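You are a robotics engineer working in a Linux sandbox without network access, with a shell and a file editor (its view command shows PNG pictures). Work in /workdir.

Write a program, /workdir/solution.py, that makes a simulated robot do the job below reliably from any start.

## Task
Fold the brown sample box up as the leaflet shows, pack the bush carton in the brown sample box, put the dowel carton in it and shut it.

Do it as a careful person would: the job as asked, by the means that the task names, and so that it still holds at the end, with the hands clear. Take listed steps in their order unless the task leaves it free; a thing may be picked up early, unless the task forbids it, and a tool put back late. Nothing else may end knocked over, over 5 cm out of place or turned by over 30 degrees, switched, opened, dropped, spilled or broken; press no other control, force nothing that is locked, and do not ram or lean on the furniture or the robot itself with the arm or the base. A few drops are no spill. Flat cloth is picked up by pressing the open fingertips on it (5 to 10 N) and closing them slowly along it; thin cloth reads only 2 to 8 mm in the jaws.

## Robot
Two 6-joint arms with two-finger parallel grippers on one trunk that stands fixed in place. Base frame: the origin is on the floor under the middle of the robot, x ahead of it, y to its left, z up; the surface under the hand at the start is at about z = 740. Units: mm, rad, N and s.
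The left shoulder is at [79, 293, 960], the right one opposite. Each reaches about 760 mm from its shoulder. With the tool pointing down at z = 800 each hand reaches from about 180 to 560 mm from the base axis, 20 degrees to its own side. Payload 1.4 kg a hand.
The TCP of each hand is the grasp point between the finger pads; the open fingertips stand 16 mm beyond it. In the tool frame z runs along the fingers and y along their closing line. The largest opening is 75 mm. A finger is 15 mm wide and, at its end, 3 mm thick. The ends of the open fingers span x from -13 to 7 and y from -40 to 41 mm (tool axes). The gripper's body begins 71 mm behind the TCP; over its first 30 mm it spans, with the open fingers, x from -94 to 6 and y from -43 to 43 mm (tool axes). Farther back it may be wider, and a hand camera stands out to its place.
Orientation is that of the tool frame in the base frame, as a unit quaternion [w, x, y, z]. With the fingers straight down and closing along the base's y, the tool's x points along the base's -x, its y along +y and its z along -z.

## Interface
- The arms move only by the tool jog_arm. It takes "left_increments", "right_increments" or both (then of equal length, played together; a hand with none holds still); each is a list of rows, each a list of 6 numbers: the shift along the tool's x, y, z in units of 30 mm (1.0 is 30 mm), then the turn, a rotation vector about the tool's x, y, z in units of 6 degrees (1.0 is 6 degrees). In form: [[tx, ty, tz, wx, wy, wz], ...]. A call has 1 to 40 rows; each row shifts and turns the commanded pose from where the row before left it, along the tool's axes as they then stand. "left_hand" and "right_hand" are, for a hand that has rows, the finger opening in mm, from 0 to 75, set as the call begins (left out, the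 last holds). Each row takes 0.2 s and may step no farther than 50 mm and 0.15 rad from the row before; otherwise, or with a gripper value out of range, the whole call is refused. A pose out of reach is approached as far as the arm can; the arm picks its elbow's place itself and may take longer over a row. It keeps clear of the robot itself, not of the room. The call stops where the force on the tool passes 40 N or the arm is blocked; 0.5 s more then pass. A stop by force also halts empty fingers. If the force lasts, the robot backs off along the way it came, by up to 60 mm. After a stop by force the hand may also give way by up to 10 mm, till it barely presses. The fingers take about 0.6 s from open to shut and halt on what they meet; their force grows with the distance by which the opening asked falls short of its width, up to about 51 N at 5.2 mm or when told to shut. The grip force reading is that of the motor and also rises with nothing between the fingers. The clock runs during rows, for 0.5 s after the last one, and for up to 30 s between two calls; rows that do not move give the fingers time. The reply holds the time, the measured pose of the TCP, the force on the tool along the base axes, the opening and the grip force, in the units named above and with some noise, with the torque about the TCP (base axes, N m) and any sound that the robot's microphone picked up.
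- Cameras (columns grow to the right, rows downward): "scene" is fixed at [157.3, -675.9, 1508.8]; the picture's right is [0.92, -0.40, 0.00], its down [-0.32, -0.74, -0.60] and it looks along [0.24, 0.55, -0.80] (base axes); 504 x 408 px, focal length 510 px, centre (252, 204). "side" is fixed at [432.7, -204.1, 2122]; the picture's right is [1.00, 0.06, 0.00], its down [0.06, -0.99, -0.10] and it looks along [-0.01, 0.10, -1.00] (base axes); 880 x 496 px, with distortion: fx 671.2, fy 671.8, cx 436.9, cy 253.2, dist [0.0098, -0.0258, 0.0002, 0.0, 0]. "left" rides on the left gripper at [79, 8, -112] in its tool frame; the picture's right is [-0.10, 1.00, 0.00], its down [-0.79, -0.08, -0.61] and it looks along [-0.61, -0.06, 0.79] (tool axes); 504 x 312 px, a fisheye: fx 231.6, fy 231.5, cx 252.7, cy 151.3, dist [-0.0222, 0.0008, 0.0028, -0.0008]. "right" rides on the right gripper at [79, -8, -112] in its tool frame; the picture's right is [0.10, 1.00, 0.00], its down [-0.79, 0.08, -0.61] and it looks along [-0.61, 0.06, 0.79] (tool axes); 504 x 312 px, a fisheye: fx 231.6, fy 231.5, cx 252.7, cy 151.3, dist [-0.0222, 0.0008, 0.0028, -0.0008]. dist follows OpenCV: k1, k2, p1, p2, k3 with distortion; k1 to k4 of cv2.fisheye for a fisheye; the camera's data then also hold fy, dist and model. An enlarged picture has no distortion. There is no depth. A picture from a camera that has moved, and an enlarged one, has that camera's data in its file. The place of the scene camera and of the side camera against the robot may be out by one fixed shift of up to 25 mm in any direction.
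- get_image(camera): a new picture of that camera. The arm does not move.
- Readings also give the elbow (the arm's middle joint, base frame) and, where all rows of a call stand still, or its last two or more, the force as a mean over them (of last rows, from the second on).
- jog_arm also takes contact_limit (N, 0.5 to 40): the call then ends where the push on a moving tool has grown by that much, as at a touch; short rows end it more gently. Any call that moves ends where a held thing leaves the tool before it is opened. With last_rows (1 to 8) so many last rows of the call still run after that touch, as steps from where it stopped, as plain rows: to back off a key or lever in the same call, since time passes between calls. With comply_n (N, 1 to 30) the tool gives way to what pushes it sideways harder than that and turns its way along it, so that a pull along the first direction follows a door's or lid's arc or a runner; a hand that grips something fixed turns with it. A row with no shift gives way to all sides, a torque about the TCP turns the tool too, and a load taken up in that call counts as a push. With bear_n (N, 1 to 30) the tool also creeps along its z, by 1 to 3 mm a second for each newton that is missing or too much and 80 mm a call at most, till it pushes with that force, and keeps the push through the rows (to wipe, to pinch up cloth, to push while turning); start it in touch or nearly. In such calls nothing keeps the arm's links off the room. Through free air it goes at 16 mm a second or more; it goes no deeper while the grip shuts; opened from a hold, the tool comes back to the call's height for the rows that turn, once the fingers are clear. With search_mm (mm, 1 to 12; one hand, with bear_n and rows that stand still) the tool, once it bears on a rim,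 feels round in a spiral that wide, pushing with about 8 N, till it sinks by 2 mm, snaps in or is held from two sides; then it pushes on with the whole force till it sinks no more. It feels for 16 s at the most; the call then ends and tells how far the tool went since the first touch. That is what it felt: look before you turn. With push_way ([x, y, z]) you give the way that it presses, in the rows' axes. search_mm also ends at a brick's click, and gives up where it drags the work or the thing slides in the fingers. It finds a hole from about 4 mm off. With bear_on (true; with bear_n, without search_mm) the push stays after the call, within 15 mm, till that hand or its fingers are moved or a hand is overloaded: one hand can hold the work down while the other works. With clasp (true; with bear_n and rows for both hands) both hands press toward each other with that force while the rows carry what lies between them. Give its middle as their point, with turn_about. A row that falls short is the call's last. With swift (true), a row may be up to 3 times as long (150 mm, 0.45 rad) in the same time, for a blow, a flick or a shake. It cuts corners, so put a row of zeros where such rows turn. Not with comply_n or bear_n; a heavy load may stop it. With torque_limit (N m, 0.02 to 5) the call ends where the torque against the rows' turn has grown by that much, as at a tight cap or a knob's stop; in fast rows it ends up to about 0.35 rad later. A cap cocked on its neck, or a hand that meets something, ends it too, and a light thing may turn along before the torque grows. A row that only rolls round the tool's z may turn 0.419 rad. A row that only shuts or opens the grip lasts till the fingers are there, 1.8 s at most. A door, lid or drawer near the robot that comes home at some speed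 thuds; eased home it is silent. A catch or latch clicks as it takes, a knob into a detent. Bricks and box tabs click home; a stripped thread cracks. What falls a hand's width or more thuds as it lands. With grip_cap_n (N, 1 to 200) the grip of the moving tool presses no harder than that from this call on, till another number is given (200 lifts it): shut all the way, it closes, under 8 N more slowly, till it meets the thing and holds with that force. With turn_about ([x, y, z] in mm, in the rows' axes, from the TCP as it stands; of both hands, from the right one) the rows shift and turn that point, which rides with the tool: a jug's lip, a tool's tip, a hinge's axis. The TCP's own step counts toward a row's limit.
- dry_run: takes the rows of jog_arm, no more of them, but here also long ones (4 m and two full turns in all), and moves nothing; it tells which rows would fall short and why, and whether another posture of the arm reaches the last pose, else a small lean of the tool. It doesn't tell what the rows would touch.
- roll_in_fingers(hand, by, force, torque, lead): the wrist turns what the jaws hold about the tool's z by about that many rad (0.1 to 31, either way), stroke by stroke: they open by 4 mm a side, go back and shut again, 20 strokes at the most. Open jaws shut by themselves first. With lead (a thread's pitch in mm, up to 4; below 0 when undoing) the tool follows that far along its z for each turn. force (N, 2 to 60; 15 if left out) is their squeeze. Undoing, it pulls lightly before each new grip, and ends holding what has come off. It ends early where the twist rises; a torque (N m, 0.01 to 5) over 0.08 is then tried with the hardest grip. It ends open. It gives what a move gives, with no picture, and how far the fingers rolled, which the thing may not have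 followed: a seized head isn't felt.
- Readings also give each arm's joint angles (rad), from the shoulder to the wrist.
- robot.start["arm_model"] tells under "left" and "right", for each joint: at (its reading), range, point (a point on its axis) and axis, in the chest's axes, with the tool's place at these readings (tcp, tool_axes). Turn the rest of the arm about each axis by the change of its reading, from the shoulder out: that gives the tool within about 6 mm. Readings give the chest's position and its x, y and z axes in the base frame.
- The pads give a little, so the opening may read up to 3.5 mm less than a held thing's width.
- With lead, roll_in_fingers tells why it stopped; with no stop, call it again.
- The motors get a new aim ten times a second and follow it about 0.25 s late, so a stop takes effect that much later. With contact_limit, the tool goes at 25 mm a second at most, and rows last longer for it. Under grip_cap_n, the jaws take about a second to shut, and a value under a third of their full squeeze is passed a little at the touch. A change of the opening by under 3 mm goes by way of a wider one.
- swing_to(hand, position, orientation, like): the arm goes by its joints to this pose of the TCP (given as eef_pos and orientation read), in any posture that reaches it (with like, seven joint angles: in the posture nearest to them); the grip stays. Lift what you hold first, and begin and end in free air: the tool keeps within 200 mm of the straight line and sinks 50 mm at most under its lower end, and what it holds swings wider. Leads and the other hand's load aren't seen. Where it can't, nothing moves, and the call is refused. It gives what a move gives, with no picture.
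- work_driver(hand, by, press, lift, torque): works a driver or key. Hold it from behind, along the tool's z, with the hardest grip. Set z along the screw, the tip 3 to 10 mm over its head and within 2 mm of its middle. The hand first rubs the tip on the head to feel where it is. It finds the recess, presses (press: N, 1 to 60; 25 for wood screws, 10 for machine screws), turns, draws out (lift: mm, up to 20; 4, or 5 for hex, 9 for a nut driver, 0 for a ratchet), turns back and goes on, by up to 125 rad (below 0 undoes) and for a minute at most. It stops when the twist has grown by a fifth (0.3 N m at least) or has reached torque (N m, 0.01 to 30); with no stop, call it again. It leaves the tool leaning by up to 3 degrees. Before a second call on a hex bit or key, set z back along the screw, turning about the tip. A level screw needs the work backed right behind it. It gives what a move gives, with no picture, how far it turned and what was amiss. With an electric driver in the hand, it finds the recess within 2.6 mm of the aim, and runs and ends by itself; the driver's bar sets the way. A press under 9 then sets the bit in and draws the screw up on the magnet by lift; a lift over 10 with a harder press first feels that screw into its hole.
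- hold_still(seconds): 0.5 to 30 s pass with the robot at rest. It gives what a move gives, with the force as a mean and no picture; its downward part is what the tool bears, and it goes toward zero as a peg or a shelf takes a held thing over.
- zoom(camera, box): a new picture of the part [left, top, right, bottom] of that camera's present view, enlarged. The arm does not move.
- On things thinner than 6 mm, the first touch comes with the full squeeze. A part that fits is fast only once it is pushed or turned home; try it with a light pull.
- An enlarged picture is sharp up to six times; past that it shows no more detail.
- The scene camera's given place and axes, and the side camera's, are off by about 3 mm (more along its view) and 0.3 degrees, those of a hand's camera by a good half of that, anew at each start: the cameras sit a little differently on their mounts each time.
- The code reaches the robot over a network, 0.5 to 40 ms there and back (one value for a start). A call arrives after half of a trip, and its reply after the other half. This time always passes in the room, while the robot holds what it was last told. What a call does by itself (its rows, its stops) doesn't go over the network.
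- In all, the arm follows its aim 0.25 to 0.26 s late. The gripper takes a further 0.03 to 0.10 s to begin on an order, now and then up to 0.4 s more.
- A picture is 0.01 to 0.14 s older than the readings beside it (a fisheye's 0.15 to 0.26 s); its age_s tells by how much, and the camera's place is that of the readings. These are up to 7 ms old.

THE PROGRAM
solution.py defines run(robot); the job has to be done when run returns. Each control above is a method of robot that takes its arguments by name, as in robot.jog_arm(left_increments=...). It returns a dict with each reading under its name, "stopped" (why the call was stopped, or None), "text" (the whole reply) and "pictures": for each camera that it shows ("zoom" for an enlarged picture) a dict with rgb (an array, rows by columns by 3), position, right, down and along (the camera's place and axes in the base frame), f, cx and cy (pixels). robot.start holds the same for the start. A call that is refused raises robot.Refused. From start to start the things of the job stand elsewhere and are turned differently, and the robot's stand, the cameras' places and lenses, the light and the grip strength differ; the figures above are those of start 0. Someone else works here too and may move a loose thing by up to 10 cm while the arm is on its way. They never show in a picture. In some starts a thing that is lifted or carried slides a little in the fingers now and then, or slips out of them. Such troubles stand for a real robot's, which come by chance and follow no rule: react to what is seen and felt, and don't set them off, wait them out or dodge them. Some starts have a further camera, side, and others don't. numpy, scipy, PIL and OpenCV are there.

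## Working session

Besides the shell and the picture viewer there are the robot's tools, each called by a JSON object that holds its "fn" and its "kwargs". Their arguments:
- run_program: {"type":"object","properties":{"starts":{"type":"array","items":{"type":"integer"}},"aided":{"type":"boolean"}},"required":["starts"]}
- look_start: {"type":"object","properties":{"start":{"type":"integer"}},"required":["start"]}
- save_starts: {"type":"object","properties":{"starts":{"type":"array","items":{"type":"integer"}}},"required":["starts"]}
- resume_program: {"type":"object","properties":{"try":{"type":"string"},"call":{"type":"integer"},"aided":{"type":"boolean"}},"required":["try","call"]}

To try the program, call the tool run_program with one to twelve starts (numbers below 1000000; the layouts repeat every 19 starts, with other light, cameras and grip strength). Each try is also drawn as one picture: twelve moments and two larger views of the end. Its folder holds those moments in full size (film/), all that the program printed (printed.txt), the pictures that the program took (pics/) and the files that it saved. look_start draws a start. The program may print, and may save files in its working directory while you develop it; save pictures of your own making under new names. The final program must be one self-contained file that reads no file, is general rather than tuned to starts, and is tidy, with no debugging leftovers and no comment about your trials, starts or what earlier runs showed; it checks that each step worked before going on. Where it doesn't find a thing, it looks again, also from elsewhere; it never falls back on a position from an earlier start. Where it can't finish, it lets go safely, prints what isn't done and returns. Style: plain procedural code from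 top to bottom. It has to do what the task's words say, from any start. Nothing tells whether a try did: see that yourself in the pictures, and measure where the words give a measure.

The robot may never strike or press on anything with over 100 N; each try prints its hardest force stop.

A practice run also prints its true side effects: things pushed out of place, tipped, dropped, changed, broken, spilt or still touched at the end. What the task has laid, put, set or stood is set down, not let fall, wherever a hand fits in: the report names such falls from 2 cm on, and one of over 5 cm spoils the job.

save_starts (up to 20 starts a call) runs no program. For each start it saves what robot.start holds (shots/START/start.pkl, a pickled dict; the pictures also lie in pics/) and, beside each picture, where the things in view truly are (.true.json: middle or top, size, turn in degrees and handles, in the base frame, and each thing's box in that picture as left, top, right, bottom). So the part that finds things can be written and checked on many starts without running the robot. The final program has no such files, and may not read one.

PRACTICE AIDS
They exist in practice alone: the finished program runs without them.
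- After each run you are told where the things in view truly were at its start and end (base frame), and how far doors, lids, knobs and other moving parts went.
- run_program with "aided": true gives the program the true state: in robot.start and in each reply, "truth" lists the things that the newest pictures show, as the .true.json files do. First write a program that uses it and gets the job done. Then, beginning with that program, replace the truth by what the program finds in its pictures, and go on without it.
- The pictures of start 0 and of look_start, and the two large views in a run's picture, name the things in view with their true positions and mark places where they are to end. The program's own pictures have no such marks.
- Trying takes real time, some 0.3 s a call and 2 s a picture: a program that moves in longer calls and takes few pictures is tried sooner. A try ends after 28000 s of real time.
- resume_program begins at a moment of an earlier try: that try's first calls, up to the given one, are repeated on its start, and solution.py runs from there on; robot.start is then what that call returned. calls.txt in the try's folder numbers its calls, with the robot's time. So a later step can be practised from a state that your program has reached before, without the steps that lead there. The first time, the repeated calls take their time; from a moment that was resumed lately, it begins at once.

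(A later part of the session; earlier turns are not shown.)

```bash
cd /workdir; sed -n 1300,1662p solution.py
```

```text
def fold_ears():
    """The inner wall gets its first crease in between, while the front ears are still out of the way."""
    return (bring_to(FRONT_STATION) and fold_ear_pair('back', 'right', (0, -170, 2), 155)
            and raise_panel('inner', FRONT_STATION, 26) and fold_ear_pair('front', 'left', (0, 220, 2), 140))


def at_front(*numbers):
    return astride(crease_frame('front'), FRONT_WAY, *numbers)


def sweep_front():
    """Raise the front wall: first by the inner wall that stands up at its end, then from underneath."""
    def sweep(*spots):
        move({'left': [at_front(roll, 0, x, z, 0, 1, shove) for roll, x, z, shove in spots]}, step=12)
    sweep((-42, 135, 6, 0), (-42, 78, 6, 1), (-42, 68, 30, 1), (-40, 50, 52, 1), (-38, 33, 58, 1.5))
    wait(4)
    sweep((-42, 70, 50, 0), (-42, 90, 25, 0), (-42, 85, 7, 0), (-42, 60, 7, 0), (-42, 46, 24, 1), (-40, 31, 38, 1),
          (-34, 14, 43, 1.5), (-28, 2, 43, 2))
    wait(6)


def cage_front():
    """Fork the front wall and fold the inner wall down over the ears. False if it got away.
    It takes two strokes: a fresh crease would pull the front wall inward and so swing the ears into its way."""
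    def fork(roll):
        return at_front(-roll, 43, 8.5 - roll / 8 - 43 * np.cos(np.radians(roll)), 42 + 43 * np.sin(np.radians(roll)))
    move({'left': [at_front(-24, 0, 3, 60, 0, 1, 1), at_front(-20, 0, 0, 73, 0, 1, 1), at_front(-15, 0, -14, 80)]},
         step=10)
    move({'left': at_front(-15, 60, -14, 80)}, {'left': 60}, step=10, still=1)
    move({'left': at_front(-45, 60, -17, 80)}, turn=5)
    move({'left': fork(50)}, {'left': 43}, step=4)
    move({'left': [fork(roll) for roll in (36, 24, 12, 0)]}, turn=4)
    wait(6)
    move({'left': [fork(roll) for roll in (12, 24, 40)]}, turn=4, still=2)
    move({'left': [fork(roll) for roll in (24, 12, 0)]}, turn=4)
    for press in (4, 8, 12, 16):
        move({'left': at_front(0, 43, -37, 24, press)}, step=8, still=1)
        x, z = fingertips('left', crease_frame('front'), FRONT_WAY)[0]
        if x > -26 or z < 43:
            break
    return x < -26 and z < 54


def lock_front():
    """Squeeze the two walls together, and rock the tabs into their slots with the gripper's body on the wall."""
    def bear(force, roll=0):
        return push(at_front(roll, 10, -8.5, 15)[0], (0, 0, -force), (-90, 0, -71))
    for opening in (33, 30, 27, 27, 27):
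        move({'left': at_front(0, 10, -8.5, 13, 4)}, {'left': 0}, step=8, still=4)
        if not 12 < reading('left', 'width') < 32:
            break
        move({'left': at_front(0, opening, 3 - opening, 12, 4)}, {'left': opening}, step=8, still=2)
    heard = ''
    for _ in range(3 if 6 < reading('left', 'width') < 12 else 0):
        move({'left': bear(0)}, {'left': 7.5}, still=3)
        move({'left': bear(20)}, still=4)
        for roll in (4, -3, 6, -3, 0):
            move({'left': bear(20, roll)}, turn=3, still=2)
            heard += S.reply['text']
        move({'left': bear(20)}, {'left': 16}, still=4)
        heard += S.reply['text']
        move({'left': bear(0)})
        heard += S.reply['text']
        if heard.count('click') >= 2:
            return True
    return False


def roll_front():
    """Roll the front wall over the ears while the right hand holds the floor down. True if both tabs clicked."""
    travel({'left': at_front(-42, 0, 140, 70)[0]}, {'left': 0})
    hold_down('right', on_table(*S.place) @ at(facing(90, -42), (0, 45, 2)), 14)
    sweep_front()
    caged = cage_front()
    locked = caged and lock_front()
    move({'left': at_front(0, 60, -45, 14 if caged else 60)}, {'left': 60}, still=2)
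    move({'left': at_front(-15, 60, -45, 100)})
    lift_off('right')
    return locked


def fold_front():
    for _ in range(4):
        if bring_to(FRONT_STATION, 20, 5) and attempt(roll_front):
            S.angles.update({'near side': 89, 'far side': 89, 'near front ear': 90, 'far front ear': 90,
                             'front': 90, 'top': 80, 'inner': 100})
        else:
            S.angles.update(front=50, top=2, inner=48)
        rest('right')
        if attempt(look_along, 'left', -110, 'front') and S.angles['front'] > 82:
            return True
    return False


def crease_lid():
    """The lid's wings and flap can only be creased while the lid lies on the table."""
    return (raise_panel('far wing', FRONT_STATION, 86.5, 60, 85) and bring_to(NEAR_WING_STATION)
            and raise_panel('near wing', NEAR_WING_STATION, 86.5, 46, 85) and bring_to(LID_STATION, 20, 5)
            and raise_panel('flap', LID_STATION, 38))


# ---------------------------------------------------------------- packing and shutting

def poke(y, z, roll, offset, force=(0, 0)):
    """Over the box's middle line, the hand rolled toward the front. The point that lies offset mm toward the front
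    from between the fingertips is at (y, z), and exerts the force along y and z."""
    box, tip = on_table(*S.place), (0, offset, 16)
    return push(box @ at(facing(0, 0, roll), (0, y, z), tip), box[:3, :3] @ (0, *force), tip)


def left_tip(offset):
    """(y, z) of that point of the left hand."""
    return apply(inv(on_table(*S.place)) @ where('left'), (0, offset, 16))[1:]


def behind_lid(back, lid, lean=45, out=115):
    """Closed fingertips on the lid's outside, so far out from its crease, with the hinges at these angles."""
    return poke(*apply(panel_frames({'back': back, 'lid': lid})['lid'], (0, 131.7 + out, 0))[1:], -lean, 3)


def on_flap(back, lid, flap):
    """(y, z) of the spot on the flap's outside on which a fingertip pushes."""
    return apply(panel_frames({'back': back, 'lid': lid, 'flap': flap})['flap'], (0, 274.8 + 27, 0))[1:]


def see_box(*unsure):
    """Look at the folded box from over its front, with the left hand."""
    rest('right')
    travel({'left': poke(-110, 125, 15, 0)[0]}, {'left': 75}, still=1)
    if not look('left', *unsure):
        overlook(*unsure)
        rest('right')


def lift_lid():
    """Hold the floor down, pinch the flap, and lift the lid by it till the back wall's crease has given way."""
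    start, flap = S.angles['back'], S.angles['flap']

    def pinch(back, out=22):
        frame = panel_frames({'back': back, 'flap': flap})['flap']
        return poke(*apply(frame, (0, 274.8 + out, 1.5))[1:], back + flap - 90, 0)
    travel({'right': pinch(start, 85)[0]}, {'right': 28})
    hold_down('left', poke(15, 2, 20, 0)[0], 14)
    move({'right': pinch(start)}, step=12)
    fingers('right', 0, 20)
    if reading('right', 'width') > 1:
        move({'right': [pinch(back) for back in np.linspace(start + 8, 56, 6)]}, step=15)
        wait(3)
        S.angles['back'] = springs_back_to(42)
        move({'right': [pinch(40), pinch(30), pinch(S.angles['back'])]}, step=15)
    fingers('right', 30, FULL_GRIP)
    move({'right': pinch(S.angles['back'], 85)})
    lift_off('left')


def push_back_up():
    """Hold the floor down, slip the other hand under the lid, and push the back wall upright."""
    travel({'right': poke(335, 110, -45, 3)[0]}, {'right': 0})
    hold_down('left', poke(-10, 2, 20, 0)[0], 14)
    move({'right': [poke(320, 30, -45, 3), poke(255, 25, -45, 3)]}, step=20)
    rising = [behind_lid(back, 0, 45, 125 if back < 50 else 115) for back in range(25, 80, 10)]
    move({'right': rising + [behind_lid(85, 0, 40), behind_lid(90, 12, 35)]}, step=15)
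    wait(7)
    move({'right': [behind_lid(back, 0) for back in (80, 70, 60, 50, 40)] + [poke(290, 110, -45, 3)]})
    lift_off('left')
    S.angles['back'] = springs_back_to(80)


def raise_back():
    for _ in range(8):
        if not attempt(see_box, 'back'):
            continue
        if S.angles['back'] > 33:
            return True
        if near_station(LID_STATION, 22, 6):
            attempt(push_back_up if S.angles['back'] > 10 else lift_lid)
        else:
            bring_to(LID_STATION)
    return False


def slot_in_box(x, y=-2):
    return place_of(on_table(*S.place) @ pose(spin(z=90), (x, y, 0)))


def reach_in_box(name):
    """How far the carton reaches toward the box's walls; 1 where it would begin to hinder the wings or the flap."""
    corners = (np.indices((2, 2, 1)).reshape(3, -1).T - (0.5, 0.5, 0)) * CARTONS[name]
    corners = apply(inv(on_table(*S.place)) @ on_table(*S.cartons[name]), corners)
    return abs((corners[:, :2] - (0, 6)) / (81, 65)).max()


def put_in(name, x):
    """Take a carton up, look at the box once more, and set the carton down in it, x from its middle."""
    rest('right')
    if not holding('left'):
        options = [(way_to_carry('left', (S.cartons[name], slot_in_box(x) + (0, 0, turn)), (0, -8, 8)), turn)
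                   for turn in (0, 180)]
        (way, spare), turn = max(options, key=lambda option: (min(option[0][1], 3), -abs(option[0][0][1])))
        if spare < 0:
            if near_station(LID_STATION, 10, 4):
                move_carton(name)
            else:
                bring_to(LID_STATION, 10, 4)
            return False
        S.carry = way, np.array([0, 0, turn])
        if not pick('left', name, way, 3 if reach_in_box(name) < 1.3 else 0):
            return False
    way, turn = S.carry
    move({'left': raised(S.goal['left'][0], TABLE + 100 - S.goal['left'][0][2, 3])})
    travel({'left': over_carton(slot_in_box(x, -45) + turn, way, 100)}, still=1)
    if holding('left') and not look('left'):
        overlook()
        rest('right')
    travel({'left': over_carton(slot_in_box(x) + turn, way, 80)})
    if not holding('left'):
        seek_carton(name)
        return False
    set_down('left', name, slot_in_box(x) + turn, way, 3)
    return see_carton('left', name, S.goal['left'][0]) and reach_in_box(name) < 1


def pack(name, x):
    for _ in range(8):
        if attempt(put_in, name, x):
            return True
    return False


def pack_bush():
    return pack('bush', -35)


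def pack_dowel():
    return pack('dowel', 35)


def swing_lid():
    """The left hand keeps the box from sliding while the right pushes the lid more than half shut, and holds it."""
    back, lid = S.angles['back'], S.angles['lid']
    travel({'right': poke(300, 130, -45, 3)[0], 'left': poke(-110, 70, 50, 0)[0]}, {hand: 0 for hand in HANDS})
    move({'left': [poke(-92, 50, 50, 0), poke(-80, 49, 50, 0)]}, step=10)
    move({'right': [behind_lid(a, lid) for a in np.linspace(back - 15, 85, 6)] + [behind_lid(90, max(12, lid), 35)]
          + [behind_lid(90, a, 40 - a / 4, 100) for a in (25, 40) if a > lid] + [behind_lid(90, 55, 26, 100)]}, step=15)
    move({'left': [poke(-150, 60, 50, 0), poke(-140, 170, 25, 22.5)], 'right': behind_lid(90, 55, 45, 85)})
    S.angles.update(back=90, lid=54)


def stand_behind():
    """Anchor the right fingertips on the table behind the back wall. The box will come to rest against them."""
    travel({'right': poke(70, 150, -45, 3)[0]}, {'right': 0})
    travel({'right': poke(99, 90, -18, 0)[0]})
    move({'right': poke(86, 14, -18, 0)}, step=15, still=1)
    trim('right')
    move({'right': [poke(82, 6, -18, 0), poke(82, 1, -18, 0, (0, -14))]}, step=5)
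    box = on_table(*S.place)
    S.place = place_of(box @ pose(p=(0, apply(inv(box) @ where('right'), TIP)[1] - 82, 0)))


def fold_flap_in(start):
    """Push the flap toward the lid's crease till it points behind the front wall, and lower it there.
    It is folded no farther than it must be, since only its spring will keep the lid shut."""
    for lid, flap in ((62, start + 10), (63, 74), (64, 86), (67, 97), (72, 104), (76, 106), (80, 102)):
        p = on_flap(85, lid, flap)
        y, z = ((81.3, 56.5) - p) / np.linalg.norm((81.3, 56.5) - p)
        force = 0.075 * max(0, flap - start)
        move({'left': poke(*p, 25, 22.5, (force * y + z, force * z - y))}, step=8)
        if np.linalg.norm(left_tip(22.5) - p) > 22:
            raise RuntimeError('the lid does not go down')
        trim('left', 0.8)


def tuck_lid():
    """One left fingertip folds the flap in behind the front wall; the other then presses the lid down."""
    if S.angles['back'] < 75 or S.angles['lid'] < 45:
        swing_lid()
    travel({'left': poke(-140, 170, 25, 22.5)[0]}, {'left': 45}, still=1)
    if not look('left', 'lid', 'flap') or S.angles['lid'] < 44:
        raise RuntimeError('the lid has not swung over')
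    back, lid, flap = S.angles['back'], S.angles['lid'], np.clip(S.angles['flap'], 30, 62)
    move({'left': poke(*on_flap(back, lid, flap) + (-3, 15), 25, 22.5)})
    move({'left': poke(*on_flap(back, lid + 3, flap + 7), 25, 22.5, (0, -1.5))}, step=8)
    stand_behind()
    fold_flap_in(flap)
    S.bias['left'] = np.zeros(6)
    move({'left': poke(-19, 79, 11, -22.5, (1, -3))}, step=5, turn=3.5)
    move({'left': poke(-20, 77, 8, -37.5, (0, -3))}, {'left': 75}, step=6)
    move({'left': [poke(-23, 68, 3, -37.5, (0, -4)), poke(-26, 57, 0, -37.5, (0, -8))]}, step=6, turn=3.5)
    if left_tip(-37.5)[1] > 68:
        raise RuntimeError('the flap does not go in')
    wait(10)
    S.bias['right'] = np.zeros(6)
    move({'right': [poke(83, 6, -18, 0), poke(110, 70, -22, 0)]})
    move({'left': [poke(-26, 58, 0, -37.5, (0, -2)), poke(-26, 66, 0, -37.5)]}, step=3)
    move({'left': poke(-30, 130, 4, -37.5)}, step=15)
    S.angles.update(back=90, lid=91, flap=88)


def press_lid():
    hold_down('left', poke(-45, 57, 0, 0)[0], 6)
    wait(8)
    lift_off('left')
    S.angles.update(back=90, lid=91)


def shut_box():
    for _ in range(9):
        if not attempt(see_box, 'lid', 'back', 'flap', 'lid'):
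            continue
        ajar = 180 - S.angles['back'] - S.angles['lid']
        if S.angles['back'] > 80 and ajar < 6:
            return True
        if S.angles['back'] > 80 and ajar < 14:
            attempt(press_lid)
        elif near_station(LID_STATION, 55, 12):
            attempt(tuck_lid)
        else:
            bring_to(LID_STATION)
    return False


# ---------------------------------------------------------------- the job

STEPS = ((find_blank, 'find the flat box'),
         (park_cartons, 'move the cartons out of the way'),
         (lay_out_blank, 'lay the flat box out'),
         (fold_sides, 'raise the sides'),
         (fold_ears, 'fold the ears in'),
         (fold_front, 'roll the front wall over and lock it'),
         (crease_lid, 'crease the wings and the flap'),
         (raise_back, 'raise the back wall'),
         (pack_bush, 'pack the bush carton'),
         (pack_dowel, 'pack the dowel carton'),
         (shut_box, 'shut the lid'))


def begin(robot):
    S.robot, S.reply, S.start = robot, robot.start, {key: robot.start[key] for key in ('arm_model', 'chest position')}
    S.grey, S.angles, S.held = {}, dict.fromkeys(PANELS, 0), dict.fromkeys(HANDS)
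    load_arms(1)


def put_back(hand):
    """Set a carton that is still in the fingers down where it was taken from."""
    name, way, floor = S.held[hand], *S.taken
    travel({hand: over_carton(S.cartons[name], way, 85)})
    set_down(hand, name, S.cartons[name], way, floor)


def run(robot):
    begin(robot)
    for number, (step, _) in enumerate(STEPS):
        if not attempt(step):
            print('Not done:', '; '.join(words for _, words in STEPS[number:]))
            break
    else:
        print('The box is folded, packed and shut.')
    for hand in HANDS:
        if holding(hand):
            attempt(put_back, hand)
        attempt(rest, hand)
```

```bash
cd /workdir; cp solution.py dev/keep/solution_082.py; rm -rf dev/keep/parts_082; cp -r dev/parts dev/keep/parts_082; python3 -m pyflakes solution.py 2>&1 | head; python3 -c "import solution"
```

```text
python3.13: No module named pyflakes
```

{"fn": "run_program", "kwargs": {"starts": [38,39,40,41,43,45,46,53,54,55,56,61]}}

```text
start 38: the program ran to its end; ended at 1114 s after 668 calls; force stops 0; side effects: none; picture: runs/082_start38/film.png
truly, at the start (base frame, mm): brown sample box middle [389.0, -144.0, 741.0], turned -175.0 degrees; bush carton middle [468.0, 199.0, 748.0], turned 18.0 degrees; brown sample box inside top [389.0, -146.0, 743.0], turned -175.0 degrees; dowel carton middle [366.0, 298.0, 748.0], turned -1.0 degrees; brown sample box right side middle [270.0, -154.0, 741.0], turned to -0.0 degrees (shut 90.0, open 0.0); brown sample box right back ear middle [279.0, -256.0, 741.0], turned to 0.0 degrees (shut 90.0, open 0.0); brown sample box right front ear middle [262.0, -52.0, 741.0], turned to -0.0 degrees (shut 90.0, open 0.0); brown sample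 box back wall middle [398.0, -248.0, 741.0], turned to -0.0 degrees (shut 90.0, open 0.0); brown sample box front wall middle [381.0, -40.0, 741.0], turned to -0.0 degrees (shut 90.0, open 0.0); brown sample box inner wall middle [376.0, 21.0, 741.0], turned to -0.0 degrees (shut 90.0, open 0.0); brown sample box wall top middle [378.0, -10.0, 741.0], turned to -0.0 degrees (shut 90.0, open 0.0); brown sample box right lid wing middle [298.0, -359.0, 741.0], turned to 0.0 degrees (shut 90.0, open 0.0); brown sample box left side middle [508.0, -135.0, 741.0], turned to -0.0 degrees (shut 90.0, open 0.0); brown sample box lid middle [406.0, -347.0, 741.0], turned to 0.0 degrees (shut 90.0, open 0.0); brown sample box left back ear middle [516.0, -237.0, 741.0], turned to 0.0 degrees (shut 90.0, open 0.0); brown sample box left front ear middle [499.0, -32.0, 741.0], turned to -0.0 degrees (shut 90.0, open 0.0)
truly, at the end (base frame, mm): brown sample box middle [378.0, -16.0, 741.0], turned 177.0 degrees; bush carton middle [411.0, -13.0, 751.0], turned -93.0 degrees; brown sample box inside top [378.0, -17.0, 743.0], turned 177.0 degrees; dowel carton middle [341.0, -8.0, 751.0], turned -93.0 degrees; brown sample box right front ear middle [320.0, 61.0, 769.0], turned to 89.6 degrees (shut 90.0, open 0.0); brown sample box wall top middle [382.0, 58.0, 797.0], turned to 79.1 degrees (shut 90.0, open 0.0); brown sample box front wall middle [382.0, 61.0, 769.0], turned to 89.6 degrees (shut 90.0, open 0.0); brown sample box inner wall middle [382.0, 54.0, 771.0], turned to 100.0 degrees (shut 90.0, open 0.0); brown sample box lid flap middle [381.0, 50.0, 767.0], turned to 86.9 degrees (shut 90.0, open 0.0); brown sample box left front ear middle [444.0, 54.0, 769.0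], turned to 89.6 degrees (shut 90.0, open 0.0); brown sample box right back ear middle [312.0, -86.0, 769.0], turned to 89.6 degrees (shut 90.0, open 0.0); brown sample box right side middle [286.0, -11.0, 769.0], turned to 89.6 degrees (shut 90.0, open 0.0); brown sample box back wall middle [374.0, -92.0, 769.0], turned to 89.4 degrees (shut 90.0, open 0.0); brown sample box right lid wing middle [290.0, -14.0, 772.0], turned to 88.1 degrees (shut 90.0, open 0.0); brown sample box lid middle [378.0, -21.0, 793.0], turned to 93.2 degrees (shut 90.0, open 0.0); brown sample box left back ear middle [436.0, -92.0, 769.0], turned to 89.6 degrees (shut 90.0, open 0.0)
truly, parts that move: brown sample box right side turns from 90 (shut) to 0 (open) degrees: -0 at the start, -0 to 140.8 on the way, 89.6 at the end; brown sample box right back ear turns from 90 (shut) to 0 (open) degrees: 0 at the start, -9.7 to 151.2 on the way, 89.6 at the end; brown sample box right front ear turns from 90 (shut) to 0 (open) degrees: -0 at the start, -9.5 to 137.8 on the way, 89.6 at the end; brown sample box back wall turns from 90 (shut) to 0 (open) degrees: -0 at the start, -1.8 to 90.4 on the way, 89.4 at the end; brown sample box front wall turns from 90 (shut) to 0 (open) degrees: -0 at the start, -1 to 90.7 on the way, 89.6 at the end; brown sample box inner wall turns from 90 (shut) to 0 (open) degrees: -0 at the start, -0 to 124.2 on the way, 100 at the end; brown sample box wall top turns from 90 (shut) to 0 (open) degrees: -0 at the start, -0.5 to 80.6 on the way, 79.1 at the end; brown sample box right lid wing turns from 90 (shut) to 0 (open) degrees: 0 at the start, 0 to 148.1 on the way, 88.1 at the end
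The box is folded, packed and shut.

start 39: the program ran to its end; ended at 1194 s after 686 calls; force stops 1, the hardest at 40 N; side effects: none; picture: runs/082_start39/film.png
truly, at the start (base frame, mm): brown sample box middle [443.0, -338.0, 741.0], turned 164.0 degrees; bush carton middle [623.0, 146.0, 748.0], turned -106.0 degrees; brown sample box inside top [443.0, -340.0, 743.0], turned 164.0 degrees; dowel carton middle [435.0, 76.0, 748.0], turned -172.0 degrees; brown sample box right front ear middle [357.0, -206.0, 741.0], turned to -0.0 degrees (shut 90.0, open 0.0); brown sample box right side middle [329.0, -305.0, 741.0], turned to -0.0 degrees (shut 90.0, open 0.0); brown sample box front wall middle [472.0, -238.0, 741.0], turned to -0.0 degrees (shut 90.0, open 0.0); brown sample box wall top middle [481.0, -208.0, 741.0], turned to -0.0 degrees (shut 90.0, open 0.0); brown sample box right back ear middle [300.0, -403.0, 741.0], turned to 0.0 degrees (shut 90.0, open 0.0); brown sample box inner wall middle [489.0, -179.0, 741.0], turned to -0.0 degrees (shut 90.0, open 0.0); brown sample box back wall middle [414.0, -438.0, 741.0], turned to -0.0 degrees (shut 90.0, open 0.0); brown sample box left front ear middle [586.0, -272.0, 741.0], turned to -0.0 degrees (shut 90.0, open 0.0); brown sample box left side middle [558.0, -371.0, 741.0], turned to -0.0 degrees (shut 90.0, open 0.0); brown sample box right lid wing middle [282.0, -506.0, 741.0], turned to 0.0 degrees (shut 90.0, open 0.0); brown sample box lid middle [387.0, -533.0, 741.0], turned to 0.0 degrees (shut 90.0, open 0.0); brown sample box left back ear middle [529.0, -470.0, 741.0], turned to 0.0 degrees (shut 90.0, open 0.0)
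truly, at the end (base frame, mm): brown sample box middle [377.0, -18.0, 741.0], turned 177.0 degrees; bush carton middle [412.0, -14.0, 751.0], turned 87.0 degrees; brown sample box inside top [377.0, -19.0, 743.0], turned 177.0 degrees; dowel carton middle [341.0, -11.0, 751.0], turned 87.0 degrees; brown sample box right front ear middle [318.0, 59.0, 769.0], turned to 89.6 degrees (shut 90.0, open 0.0); brown sample box wall top middle [381.0, 56.0, 797.0], turned to 80.1 degrees (shut 90.0, open 0.0); brown sample box front wall middle [381.0, 59.0, 769.0], turned to 89.6 degrees (shut 90.0, open 0.0); brown sample box inner wall middle [380.0, 52.0, 771.0], turned to 99.1 degrees (shut 90.0, open 0.0); brown sample box lid flap middle [380.0, 48.0, 767.0], turned to 86.3 degrees (shut 90.0, open 0.0); brown sample box left front ear middle [443.0, 52.0, 769.0], turned to 89.6 degrees (shut 90.0, open 0.0); brown sample box right back ear middle [311.0, -88.0, 769.0], turned to 89.5 degrees (shut 90.0, open 0.0); brown sample box back wall middle [373.0, -95.0, 769.0], turned to 88.7 degrees (shut 90.0, open 0.0); brown sample box right side middle [285.0, -13.0, 769.0], turned to 89.6 degrees (shut 90.0, open 0.0); brown sample box right lid wing middle [290.0, -17.0, 772.0], turned to 90.0 degrees (shut 90.0, open 0.0); brown sample box lid middle [376.0, -24.0, 793.0], turned to 93.7 degrees (shut 90.0, open 0.0); brown sample box left back ear middle [435.0, -94.0, 769.0], turned to 89.5 degrees (shut 90.0, open 0.0)
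truly, parts that move: brown sample box right front ear turns from 90 (shut) to 0 (open) degrees: -0 at the start, -8.5 to 137.7 on the way, 89.6 at the end; brown sample box right side turns from 90 (shut) to 0 (open) degrees: -0 at the start, -0 to 140.3 on the way, 89.6 at the end; brown sample box front wall turns from 90 (shut) to 0 (open) degrees: -0 at the start, -0.6 to 92.3 on the way, 89.6 at the end; brown sample box wall top turns from 90 (shut) to 0 (open) degrees: -0 at the start, -0.8 to 81.2 on the way, 80.1 at the end; brown sample box right back ear turns from 90 (shut) to 0 (open) degrees: 0 at the start, -8.7 to 150.5 on the way, 89.5 at the end; brown sample box inner wall turns from 90 (shut) to 0 (open) degrees: -0 at the start, -0 to 123.1 on the way, 99.1 at the end; brown sample box back wall turns from 90 (shut) to 0 (open) degrees: -0 at the start, -1.3 to 90.5 on the way, 88.7 at the end; brown sample box left front ear turns from 90 (shut) to 0 (open) degrees: -0 at the start, -10.8 to 136.9 on the way, 89.6 at the end
lift: stopped in row 2 (right hand): the force on the tool passed its limit at 40 N (the readings are from after the stop); the commanded pose is now the measured one
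The box is folded, packed and shut.

start 40: the program ran to its end; ended at 1108 s after 626 calls; force stops 2, the hardest at 40 N; side effects: none; picture: runs/082_start40/film.png
truly, at the start (base frame, mm): brown sample box middle [294.0, -165.0, 741.0], turned -157.0 degrees; bush carton middle [613.0, 251.0, 748.0], turned -139.0 degrees; brown sample box inside top [294.0, -167.0, 743.0], turned -157.0 degrees; dowel carton middle [513.0, 175.0, 748.0], turned 87.0 degrees; brown sample box front wall middle [253.0, -69.0, 741.0], turned to -0.0 degrees (shut 90.0, open 0.0); brown sample box wall top middle [241.0, -40.0, 741.0], turned to -0.0 degrees (shut 90.0, open 0.0); brown sample box inner wall middle [230.0, -12.0, 741.0], turned to -0.0 degrees (shut 90.0, open 0.0); brown sample box right front ear middle [144.0, -116.0, 741.0], turned to -0.0 degrees (shut 90.0, open 0.0); brown sample box left front ear middle [364.0, -25.0, 741.0], turned to -0.0 degrees (shut 90.0, open 0.0); brown sample box right side middle [184.0, -211.0, 741.0], turned to -0.0 degrees (shut 90.0, open 0.0); brown sample box left side middle [404.0, -119.0, 741.0], turned to -0.0 degrees (shut 90.0, open 0.0); brown sample box back wall middle [334.0, -261.0, 741.0], turned to -0.0 degrees (shut 90.0, open 0.0); brown sample box right back ear middle [223.0, -306.0, 741.0], turned to 0.0 degrees (shut 90.0, open 0.0); brown sample box left back ear middle [443.0, -214.0, 741.0], turned to 0.0 degrees (shut 90.0, open 0.0); brown sample box lid middle [372.0, -353.0, 741.0], turned to 0.0 degrees (shut 90.0, open 0.0); brown sample box right lid wing middle [274.0, -397.0, 741.0], turned to 0.0 degrees (shut 90.0, open 0.0)
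truly, at the end (base frame, mm): brown sample box middle [376.0, -5.0, 741.0], turned 177.0 degrees; bush carton middle [407.0, -5.0, 751.0], turned 87.0 degrees; brown sample box inside top [376.0, -6.0, 743.0], turned 177.0 degrees; dowel carton middle [340.0, -2.0, 751.0], turned -93.0 degrees; brown sample box right front ear middle [317.0, 72.0, 769.0], turned to 89.6 degrees (shut 90.0, open 0.0); brown sample box wall top middle [379.0, 69.0, 797.0], turned to 78.8 degrees (shut 90.0, open 0.0); brown sample box front wall middle [380.0, 72.0, 769.0], turned to 89.6 degrees (shut 90.0, open 0.0); brown sample box inner wall middle [379.0, 65.0, 771.0], turned to 100.3 degrees (shut 90.0, open 0.0); brown sample box lid flap middle [379.0, 61.0, 767.0], turned to 87.3 degrees (shut 90.0, open 0.0); brown sample box left front ear middle [442.0, 66.0, 769.0], turned to 89.6 degrees (shut 90.0, open 0.0); brown sample box right side middle [284.0, 0.0, 769.0], turned to 89.5 degrees (shut 90.0, open 0.0); brown sample box right lid wing middle [289.0, -3.0, 772.0], turned to 91.3 degrees (shut 90.0, open 0.0); brown sample box right back ear middle [310.0, -75.0, 769.0], turned to 89.6 degrees (shut 90.0, open 0.0); brown sample box back wall middle [372.0, -81.0, 769.0], turned to 89.7 degrees (shut 90.0, open 0.0); brown sample box lid middle [376.0, -10.0, 793.0], turned to 92.8 degrees (shut 90.0, open 0.0); brown sample box left back ear middle [435.0, -81.0, 769.0], turned to 89.6 degrees (shut 90.0, open 0.0)
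truly, parts that move: brown sample box front wall turns from 90 (shut) to 0 (open) degrees: -0 at the start, -0.4 to 91.7 on the way, 89.6 at the end; brown sample box wall top turns from 90 (shut) to 0 (open) degrees: -0 at the start, -0.2 to 80.2 on the way, 78.8 at the end; brown sample box inner wall turns from 90 (shut) to 0 (open) degrees: -0 at the start, -0.1 to 125 on the way, 100.3 at the end; brown sample box right front ear turns from 90 (shut) to 0 (open) degrees: -0 at the start, -10.8 to 136.5 on the way, 89.6 at the end; brown sample box left front ear turns from 90 (shut) to 0 (open) degrees: -0 at the start, -13.5 to 136.7 on the way, 89.6 at the end; brown sample box right side turns from 90 (shut) to 0 (open) degrees: -0 at the start, -0 to 141.4 on the way, 89.5 at the end; brown sample box left side turns from 90 (shut) to 0 (open) degrees: -0 at the start, -0 to 142.6 on the way, 89.5 at the end; brown sample box back wall turns from 90 (shut) to 0 (open) degrees: -0 at the start, -1.5 to 90.4 on the way, 89.7 at the end
lift: stopped in row 2 (right hand): the force on the tool passed its limit at 40 N (the readings are from after the stop); the commanded pose is now the measured one
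lift: stopped in row 1 (right hand): the force on the tool passed its limit at 40 N (the readings are from after the stop); the commanded pose is now the measured one
The box is folded, packed and shut.

start 41: the program ran to its end; ended at 1180 s after 664 calls; force stops 0; side effects: none; picture: runs/082_start41/film.png
truly, at the start (base frame, mm): brown sample box middle [352.0, -135.0, 741.0], turned 167.0 degrees; bush carton middle [612.0, 173.0, 748.0], turned -75.0 degrees; brown sample box inside top [351.0, -136.0, 743.0], turned 167.0 degrees; dowel carton middle [439.0, 100.0, 748.0], turned -34.0 degrees; brown sample box right side middle [235.0, -109.0, 741.0], turned to -0.0 degrees (shut 90.0, open 0.0); brown sample box back wall middle [329.0, -237.0, 741.0], turned to -0.0 degrees (shut 90.0, open 0.0); brown sample box front wall middle [374.0, -33.0, 741.0], turned to -0.0 degrees (shut 90.0, open 0.0); brown sample box right back ear middle [213.0, -209.0, 741.0], turned to 0.0 degrees (shut 90.0, open 0.0); brown sample box right front ear middle [258.0, -9.0, 741.0], turned to -0.0 degrees (shut 90.0, open 0.0); brown sample box wall top middle [381.0, -3.0, 741.0], turned to -0.0 degrees (shut 90.0, open 0.0); brown sample box left side middle [468.0, -161.0, 741.0], turned to -0.0 degrees (shut 90.0, open 0.0); brown sample box inner wall middle [388.0, 27.0, 741.0], turned to -0.0 degrees (shut 90.0, open 0.0); brown sample box left back ear middle [445.0, -261.0, 741.0], turned to 0.0 degrees (shut 90.0, open 0.0); brown sample box left front ear middle [490.0, -61.0, 741.0], turned to -0.0 degrees (shut 90.0, open 0.0); brown sample box lid middle [307.0, -333.0, 741.0], turned to 0.0 degrees (shut 90.0, open 0.0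); brown sample box right lid wing middle [201.0, -313.0, 741.0], turned to 0.0 degrees (shut 90.0, open 0.0)
truly, at the end (base frame, mm): brown sample box middle [380.0, -4.0, 741.0], turned 177.0 degrees; bush carton middle [412.0, -5.0, 751.0], turned -93.0 degrees; brown sample box inside top [380.0, -6.0, 743.0], turned 177.0 degrees; dowel carton middle [345.0, 1.0, 751.0], turned -94.0 degrees; brown sample box right front ear middle [322.0, 73.0, 769.0], turned to 89.6 degrees (shut 90.0, open 0.0); brown sample box wall top middle [384.0, 69.0, 797.0], turned to 79.0 degrees (shut 90.0, open 0.0); brown sample box front wall middle [385.0, 73.0, 769.0], turned to 89.6 degrees (shut 90.0, open 0.0); brown sample box inner wall middle [384.0, 66.0, 771.0], turned to 100.1 degrees (shut 90.0, open 0.0); brown sample box lid flap middle [384.0, 62.0, 768.0], turned to 87.1 degrees (shut 90.0, open 0.0); brown sample box left front ear middle [447.0, 66.0, 769.0], turned to 89.6 degrees (shut 90.0, open 0.0); brown sample box right side middle [289.0, 1.0, 769.0], turned to 89.5 degrees (shut 90.0, open 0.0); brown sample box right lid wing middle [293.0, -2.0, 773.0], turned to 89.7 degrees (shut 90.0, open 0.0); brown sample box right back ear middle [314.0, -74.0, 769.0], turned to 89.6 degrees (shut 90.0, open 0.0); brown sample box lid middle [380.0, -10.0, 794.0], turned to 93.0 degrees (shut 90.0, open 0.0); brown sample box back wall middle [376.0, -81.0, 769.0], turned to 89.3 degrees (shut 90.0, open 0.0); brown sample box left back ear middle [439.0, -81.0, 769.0], turned to 89.6 degrees (shut 90.0, open 0.0)
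truly, parts that move: brown sample box right side turns from 90 (shut) to 0 (open) degrees: -0 at the start, -0 to 140.7 on the way, 89.5 at the end; brown sample box back wall turns from 90 (shut) to 0 (open) degrees: -0 at the start, -2.8 to 90.4 on the way, 89.3 at the end; brown sample box front wall turns from 90 (shut) to 0 (open) degrees: -0 at the start, -0.8 to 91.2 on the way, 89.6 at the end; brown sample box right back ear turns from 90 (shut) to 0 (open) degrees: 0 at the start, -9.4 to 153.6 on the way, 89.6 at the end; brown sample box right front ear turns from 90 (shut) to 0 (open) degrees: -0 at the start, -9.2 to 136.5 on the way, 89.6 at the end; brown sample box wall top turns from 90 (shut) to 0 (open) degrees: -0 at the start, -0.2 to 79.9 on the way, 79 at the end; brown sample box left side turns from 90 (shut) to 0 (open) degrees: -0 at the start, -0 to 144 on the way, 89.5 at the end; brown sample box inner wall turns from 90 (shut) to 0 (open) degrees: -0 at the start, -0 to 124.8 on the way, 100.1 at the end
The box is folded, packed and shut.

start 43: the program ran to its end; ended at 1153 s after 662 calls; force stops 2, the hardest at 40 N; side effects: none; picture: runs/082_start43/film.png
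truly, at the start (base frame, mm): brown sample box middle [363.0, -188.0, 741.0], turned 159.0 degrees; bush carton middle [588.0, 42.0, 748.0], turned -2.0 degrees; brown sample box inside top [362.0, -189.0, 743.0], turned 159.0 degrees; dowel carton middle [428.0, -23.0, 751.0], turned -98.0 degrees; brown sample box back wall middle [326.0, -285.0, 741.0], turned to -0.0 degrees (shut 90.0, open 0.0); brown sample box left back ear middle [438.0, -326.0, 741.0], turned to 0.0 degrees (shut 90.0, open 0.0); brown sample box left side middle [474.0, -230.0, 741.0], turned to 0.0 degrees (shut 90.0, open 0.0); brown sample box lid middle [291.0, -378.0, 741.0], turned to 0.0 degrees (shut 90.0, open 0.0); brown sample box right back ear middle [215.0, -242.0, 741.0], turned to 0.0 degrees (shut 90.0, open 0.0); brown sample box right side middle [251.0, -146.0, 741.0], turned to -0.0 degrees (shut 90.0, open 0.0); brown sample box left lid wing middle [391.0, -419.0, 741.0], turned to 0.0 degrees (shut 90.0, open 0.0); brown sample box front wall middle [399.0, -90.0, 741.0], turned to -0.0 degrees (shut 90.0, open 0.0); brown sample box right lid wing middle [189.0, -343.0, 741.0], turned to 0.0 degrees (shut 90.0, open 0.0); brown sample box left front ear middle [510.0, -134.0, 741.0], turned to -0.0 degrees (shut 90.0, open 0.0); brown sample box wall top middle [410.0, -61.0, 741.0], turned to -0.0 degrees (shut 90.0, open 0.0); brown sample box right front ear middle [287.0, -50.0, 741.0], turned to -0.0 degrees (shut 90.0, open 0.0)
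truly, at the end (base frame, mm): brown sample box middle [379.0, -19.0, 741.0], turned 177.0 degrees; bush carton middle [412.0, -19.0, 751.0], turned -94.0 degrees; brown sample box inside top [378.0, -21.0, 743.0], turned 177.0 degrees; dowel carton middle [344.0, -12.0, 751.0], turned 87.0 degrees; brown sample box wall top middle [383.0, 54.0, 797.0], turned to 80.7 degrees (shut 90.0, open 0.0); brown sample box front wall middle [383.0, 58.0, 769.0], turned to 89.6 degrees (shut 90.0, open 0.0); brown sample box inner wall middle [383.0, 50.0, 770.0], turned to 98.5 degrees (shut 90.0, open 0.0); brown sample box lid flap middle [382.0, 46.0, 767.0], turned to 86.2 degrees (shut 90.0, open 0.0); brown sample box left front ear middle [445.0, 51.0, 769.0], turned to 89.6 degrees (shut 90.0, open 0.0); brown sample box right back ear middle [312.0, -89.0, 769.0], turned to 89.5 degrees (shut 90.0, open 0.0); brown sample box back wall middle [374.0, -96.0, 769.0], turned to 88.8 degrees (shut 90.0, open 0.0); brown sample box right side middle [287.0, -14.0, 769.0], turned to 89.6 degrees (shut 90.0, open 0.0); brown sample box right lid wing middle [292.0, -18.0, 772.0], turned to 91.9 degrees (shut 90.0, open 0.0); brown sample box lid middle [378.0, -25.0, 793.0], turned to 93.8 degrees (shut 90.0, open 0.0); brown sample box left back ear middle [437.0, -96.0, 769.0], turned to 89.7 degrees (shut 90.0, open 0.0); box leaflet middle [654.0, -306.0, 873.0], turned -95.0 degrees
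truly, parts that move: brown sample box back wall turns from 90 (shut) to 0 (open) degrees: -0 at the start, -2 to 90.4 on the way, 88.8 at the end; brown sample box left back ear turns from 90 (shut) to 0 (open) degrees: 0 at the start, -12.6 to 152.1 on the way, 89.7 at the end; brown sample box left side turns from 90 (shut) to 0 (open) degrees: 0 at the start, 0 to 142.1 on the way, 89.6 at the end; brown sample box lid turns from 90 (shut) to 0 (open) degrees: 0 at the start, -1.9 to 93.8 on the way, 93.8 at the end; brown sample box right back ear turns from 90 (shut) to 0 (open) degrees: 0 at the start, -9.7 to 149.7 on the way, 89.5 at the end; brown sample box right side turns from 90 (shut) to 0 (open) degrees: -0 at the start, -0 to 140.8 on the way, 89.6 at the end; brown sample box left lid wing turns from 90 (shut) to 0 (open) degrees: 0 at the start, 0 to 149.6 on the way, 88.2 at the end; brown sample box front wall turns from 90 (shut) to 0 (open) degrees: -0 at the start, -2.5 to 91.9 on the way, 89.6 at the end
drag: stopped in row 10 (right hand): the force on the tool passed its limit at 40 N (the readings are from after the stop); the commanded pose is now the measured one
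lift: stopped in row 2 (right hand): the force on the tool passed its limit at 40 N (the readings are from after the stop); the commanded pose is now the measured one
The box is folded, packed and shut.

start 45: the program ran to its end; ended at 1123 s after 645 calls; force stops 0; side effects: none; picture: runs/082_start45/film.png
truly, at the start (base frame, mm): brown sample box middle [374.0, -312.0, 741.0], turned -167.0 degrees; bush carton middle [687.0, 46.0, 748.0], turned 159.0 degrees; brown sample box inside top [375.0, -314.0, 743.0], turned -167.0 degrees; dowel carton middle [431.0, 225.0, 748.0], turned 137.0 degrees; brown sample box right side middle [258.0, -339.0, 741.0], turned to -0.0 degrees (shut 90.0, open 0.0); brown sample box right front ear middle [235.0, -239.0, 741.0], turned to -0.0 degrees (shut 90.0, open 0.0); brown sample box front wall middle [351.0, -211.0, 741.0], turned to -0.0 degrees (shut 90.0, open 0.0); brown sample box wall top middle [344.0, -181.0, 741.0], turned to -0.0 degrees (shut 90.0, open 0.0); brown sample box right back ear middle [282.0, -439.0, 741.0], turned to 0.0 degrees (shut 90.0, open 0.0); brown sample box back wall middle [398.0, -414.0, 741.0], turned to -0.0 degrees (shut 90.0, open 0.0); brown sample box inner wall middle [337.0, -151.0, 741.0], turned to -0.0 degrees (shut 90.0, open 0.0); brown sample box left side middle [490.0, -286.0, 741.0], turned to -0.0 degrees (shut 90.0, open 0.0); brown sample box left front ear middle [467.0, -186.0, 741.0], turned to -0.0 degrees (shut 90.0, open 0.0); brown sample box left back ear middle [513.0, -385.0, 741.0], turned to 0.0 degrees (shut 90.0, open 0.0); brown sample box lid middle [420.0, -510.0, 741.0], turned to 0.0 degrees (shut 90.0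, open 0.0); brown sample box right lid wing middle [316.0, -538.0, 741.0], turned to 0.0 degrees (shut 90.0, open 0.0)
truly, at the end (base frame, mm): brown sample box middle [381.0, -14.0, 741.0], turned 176.0 degrees; bush carton middle [413.0, -16.0, 751.0], turned 86.0 degrees; brown sample box inside top [381.0, -15.0, 743.0], turned 176.0 degrees; dowel carton middle [345.0, -6.0, 751.0], turned 86.0 degrees; brown sample box right front ear middle [324.0, 64.0, 769.0], turned to 89.6 degrees (shut 90.0, open 0.0); brown sample box wall top middle [386.0, 60.0, 797.0], turned to 79.4 degrees (shut 90.0, open 0.0); brown sample box front wall middle [387.0, 63.0, 769.0], turned to 89.6 degrees (shut 90.0, open 0.0); brown sample box inner wall middle [386.0, 56.0, 771.0], turned to 99.7 degrees (shut 90.0, open 0.0); brown sample box lid flap middle [386.0, 52.0, 767.0], turned to 87.2 degrees (shut 90.0, open 0.0); brown sample box left front ear middle [448.0, 55.0, 769.0], turned to 89.6 degrees (shut 90.0, open 0.0); brown sample box right back ear middle [314.0, -82.0, 769.0], turned to 89.6 degrees (shut 90.0, open 0.0); brown sample box back wall middle [376.0, -90.0, 769.0], turned to 89.7 degrees (shut 90.0, open 0.0); brown sample box right side middle [290.0, -7.0, 769.0], turned to 89.6 degrees (shut 90.0, open 0.0); brown sample box right lid wing middle [294.0, -10.0, 772.0], turned to 90.3 degrees (shut 90.0, open 0.0); brown sample box lid middle [381.0, -19.0, 793.0], turned to 92.9 degrees (shut 90.0, open 0.0); brown sample box left back ear middle [438.0, -91.0, 769.0], turned to 89.6 degrees (shut 90.0, open 0.0)
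truly, parts that move: brown sample box right side turns from 90 (shut) to 0 (open) degrees: -0 at the start, -0 to 138.9 on the way, 89.6 at the end; brown sample box right front ear turns from 90 (shut) to 0 (open) degrees: -0 at the start, -6.3 to 137.8 on the way, 89.6 at the end; brown sample box front wall turns from 90 (shut) to 0 (open) degrees: -0 at the start, -0.3 to 92 on the way, 89.6 at the end; brown sample box wall top turns from 90 (shut) to 0 (open) degrees: -0 at the start, -0.9 to 81 on the way, 79.4 at the end; brown sample box right back ear turns from 90 (shut) to 0 (open) degrees: 0 at the start, -6.4 to 152.8 on the way, 89.6 at the end; brown sample box back wall turns from 90 (shut) to 0 (open) degrees: -0 at the start, -1.8 to 90.4 on the way, 89.7 at the end; brown sample box inner wall turns from 90 (shut) to 0 (open) degrees: -0 at the start, -0 to 125.3 on the way, 99.7 at the end; brown sample box left side turns from 90 (shut) to 0 (open) degrees: -0 at the start, -0 to 141.7 on the way, 89.6 at the end
The box is folded, packed and shut.

start 46: the program ran to its end; ended at 1149 s after 670 calls; force stops 0; side effects: none; picture: runs/082_start46/film.png
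truly, at the start (base frame, mm): brown sample box middle [356.0, -63.0, 741.0], turned -163.0 degrees; bush carton middle [461.0, 337.0, 748.0], turned 80.0 degrees; brown sample box inside top [356.0, -65.0, 743.0], turned -163.0 degrees; dowel carton middle [468.0, 195.0, 748.0], turned -1.0 degrees; brown sample box lid flap middle [441.0, -349.0, 741.0], turned to 0.0 degrees (shut 90.0, open 0.0); brown sample box inner wall middle [308.0, 95.0, 741.0], turned to -0.0 degrees (shut 90.0, open 0.0); brown sample box right lid wing middle [311.0, -292.0, 741.0], turned to 0.0 degrees (shut 90.0, open 0.0); brown sample box wall top middle [317.0, 66.0, 741.0], turned to -0.0 degrees (shut 90.0, open 0.0); brown sample box front wall middle [326.0, 36.0, 741.0], turned to -0.0 degrees (shut 90.0, open 0.0); brown sample box left front ear middle [440.0, 69.0, 741.0], turned to -0.0 degrees (shut 90.0, open 0.0); brown sample box lid middle [414.0, -258.0, 741.0], turned to 0.0 degrees (shut 90.0, open 0.0); brown sample box right front ear middle [212.0, 1.0, 741.0], turned to -0.0 degrees (shut 90.0, open 0.0); brown sample box right back ear middle [271.0, -196.0, 741.0], turned to 0.0 degrees (shut 90.0, open 0.0); brown sample box left lid wing middle [518.0, -231.0, 741.0], turned to 0.0 degrees (shut 90.0, open 0.0); brown sample box left side middle [470.0, -29.0, 741.0], turned to -0.0 degrees (shut 90.0, open 0.0); brown sample box back wall middle [386.0, -163.0, 741.0], turned to -0.0 degrees (shut 90.0, open 0.0)
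truly, at the end (base frame, mm): brown sample box middle [376.0, -15.0, 741.0], turned 177.0 degrees; bush carton middle [410.0, -15.0, 751.0], turned -93.0 degrees; brown sample box inside top [376.0, -17.0, 743.0], turned 177.0 degrees; brown sample box right front ear middle [317.0, 61.0, 769.0], turned to 89.6 degrees (shut 90.0, open 0.0); brown sample box wall top middle [379.0, 59.0, 797.0], turned to 79.4 degrees (shut 90.0, open 0.0); brown sample box front wall middle [380.0, 62.0, 769.0], turned to 89.6 degrees (shut 90.0, open 0.0); brown sample box inner wall middle [379.0, 55.0, 771.0], turned to 99.7 degrees (shut 90.0, open 0.0); brown sample box lid flap middle [379.0, 51.0, 767.0], turned to 86.8 degrees (shut 90.0, open 0.0); brown sample box left front ear middle [442.0, 56.0, 769.0], turned to 89.6 degrees (shut 90.0, open 0.0); brown sample box right back ear middle [310.0, -85.0, 769.0], turned to 89.6 degrees (shut 90.0, open 0.0); brown sample box back wall middle [373.0, -92.0, 769.0], turned to 89.2 degrees (shut 90.0, open 0.0); brown sample box right side middle [284.0, -11.0, 769.0], turned to 89.6 degrees (shut 90.0, open 0.0); brown sample box right lid wing middle [290.0, -14.0, 772.0], turned to 92.1 degrees (shut 90.0, open 0.0); brown sample box lid middle [376.0, -21.0, 793.0], turned to 93.3 degrees (shut 90.0, open 0.0); brown sample box left back ear middle [435.0, -91.0, 769.0], turned to 89.6 degrees (shut 90.0, open 0.0); brown sample box left lid wing middle [464.0, -22.0, 772.0], turned to 88.2 degrees (shut 90.0, open 0.0)
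truly, parts that move: brown sample box lid flap turns from 90 (shut) to 0 (open) degrees: 0 at the start, 0 to 113.4 on the way, 86.8 at the end; brown sample box inner wall turns from 90 (shut) to 0 (open) degrees: -0 at the start, -0.1 to 122.9 on the way, 99.7 at the end; brown sample box right lid wing turns from 90 (shut) to 0 (open) degrees: 0 at the start, 0 to 156.2 on the way, 92.1 at the end; brown sample box wall top turns from 90 (shut) to 0 (open) degrees: -0 at the start, -0.7 to 81.3 on the way, 79.4 at the end; brown sample box front wall turns from 90 (shut) to 0 (open) degrees: -0 at the start, -1.7 to 90.6 on the way, 89.6 at the end; brown sample box left front ear turns from 90 (shut) to 0 (open) degrees: -0 at the start, -14.1 to 138.1 on the way, 89.6 at the end; brown sample box lid turns from 90 (shut) to 0 (open) degrees: 0 at the start, -2.3 to 93.3 on the way, 93.3 at the end; brown sample box right front ear turns from 90 (shut) to 0 (open) degrees: -0 at the start, -10.8 to 135.7 on the way, 89.6 at the end
bend: a row fell short
bend: a row fell short
bend: a row fell short
bend: a row fell short
The box is folded, packed and shut.

start 53: the program ran to its end; ended at 1179 s after 676 calls; force stops 0; side effects: none; picture: runs/082_start53/film.png
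truly, at the start (base frame, mm): brown sample box middle [425.0, -182.0, 741.0], turned -12.0 degrees; bush carton middle [401.0, 164.0, 748.0], turned 53.0 degrees; brown sample box inside top [425.0, -181.0, 743.0], turned -12.0 degrees; dowel carton middle [608.0, 138.0, 748.0], turned -26.0 degrees; brown sample box left side middle [308.0, -158.0, 741.0], turned to -0.0 degrees (shut 90.0, open 0.0); brown sample box left front ear middle [287.0, -258.0, 741.0], turned to -0.0 degrees (shut 90.0, open 0.0); brown sample box front wall middle [403.0, -284.0, 741.0], turned to -0.0 degrees (shut 90.0, open 0.0); brown sample box wall top middle [397.0, -314.0, 741.0], turned to -0.0 degrees (shut 90.0, open 0.0); brown sample box left back ear middle [330.0, -57.0, 741.0], turned to 0.0 degrees (shut 90.0, open 0.0); brown sample box back wall middle [446.0, -80.0, 741.0], turned to -0.0 degrees (shut 90.0, open 0.0); brown sample box inner wall middle [391.0, -344.0, 741.0], turned to -0.0 degrees (shut 90.0, open 0.0); brown sample box right side middle [541.0, -207.0, 741.0], turned to -0.0 degrees (shut 90.0, open 0.0); brown sample box right front ear middle [520.0, -307.0, 741.0], turned to -0.0 degrees (shut 90.0, open 0.0); brown sample box right back ear middle [562.0, -107.0, 741.0], turned to 0.0 degrees (shut 90.0, open 0.0); brown sample box left lid wing middle [362.0, 42.0, 741.0], turned to 0.0 degrees (shut 90.0, open 0.0); brown sample box lid middle [467.0, 17.0, 741.0], turned to 0.0 degrees (shut 90.0, open 0.0)
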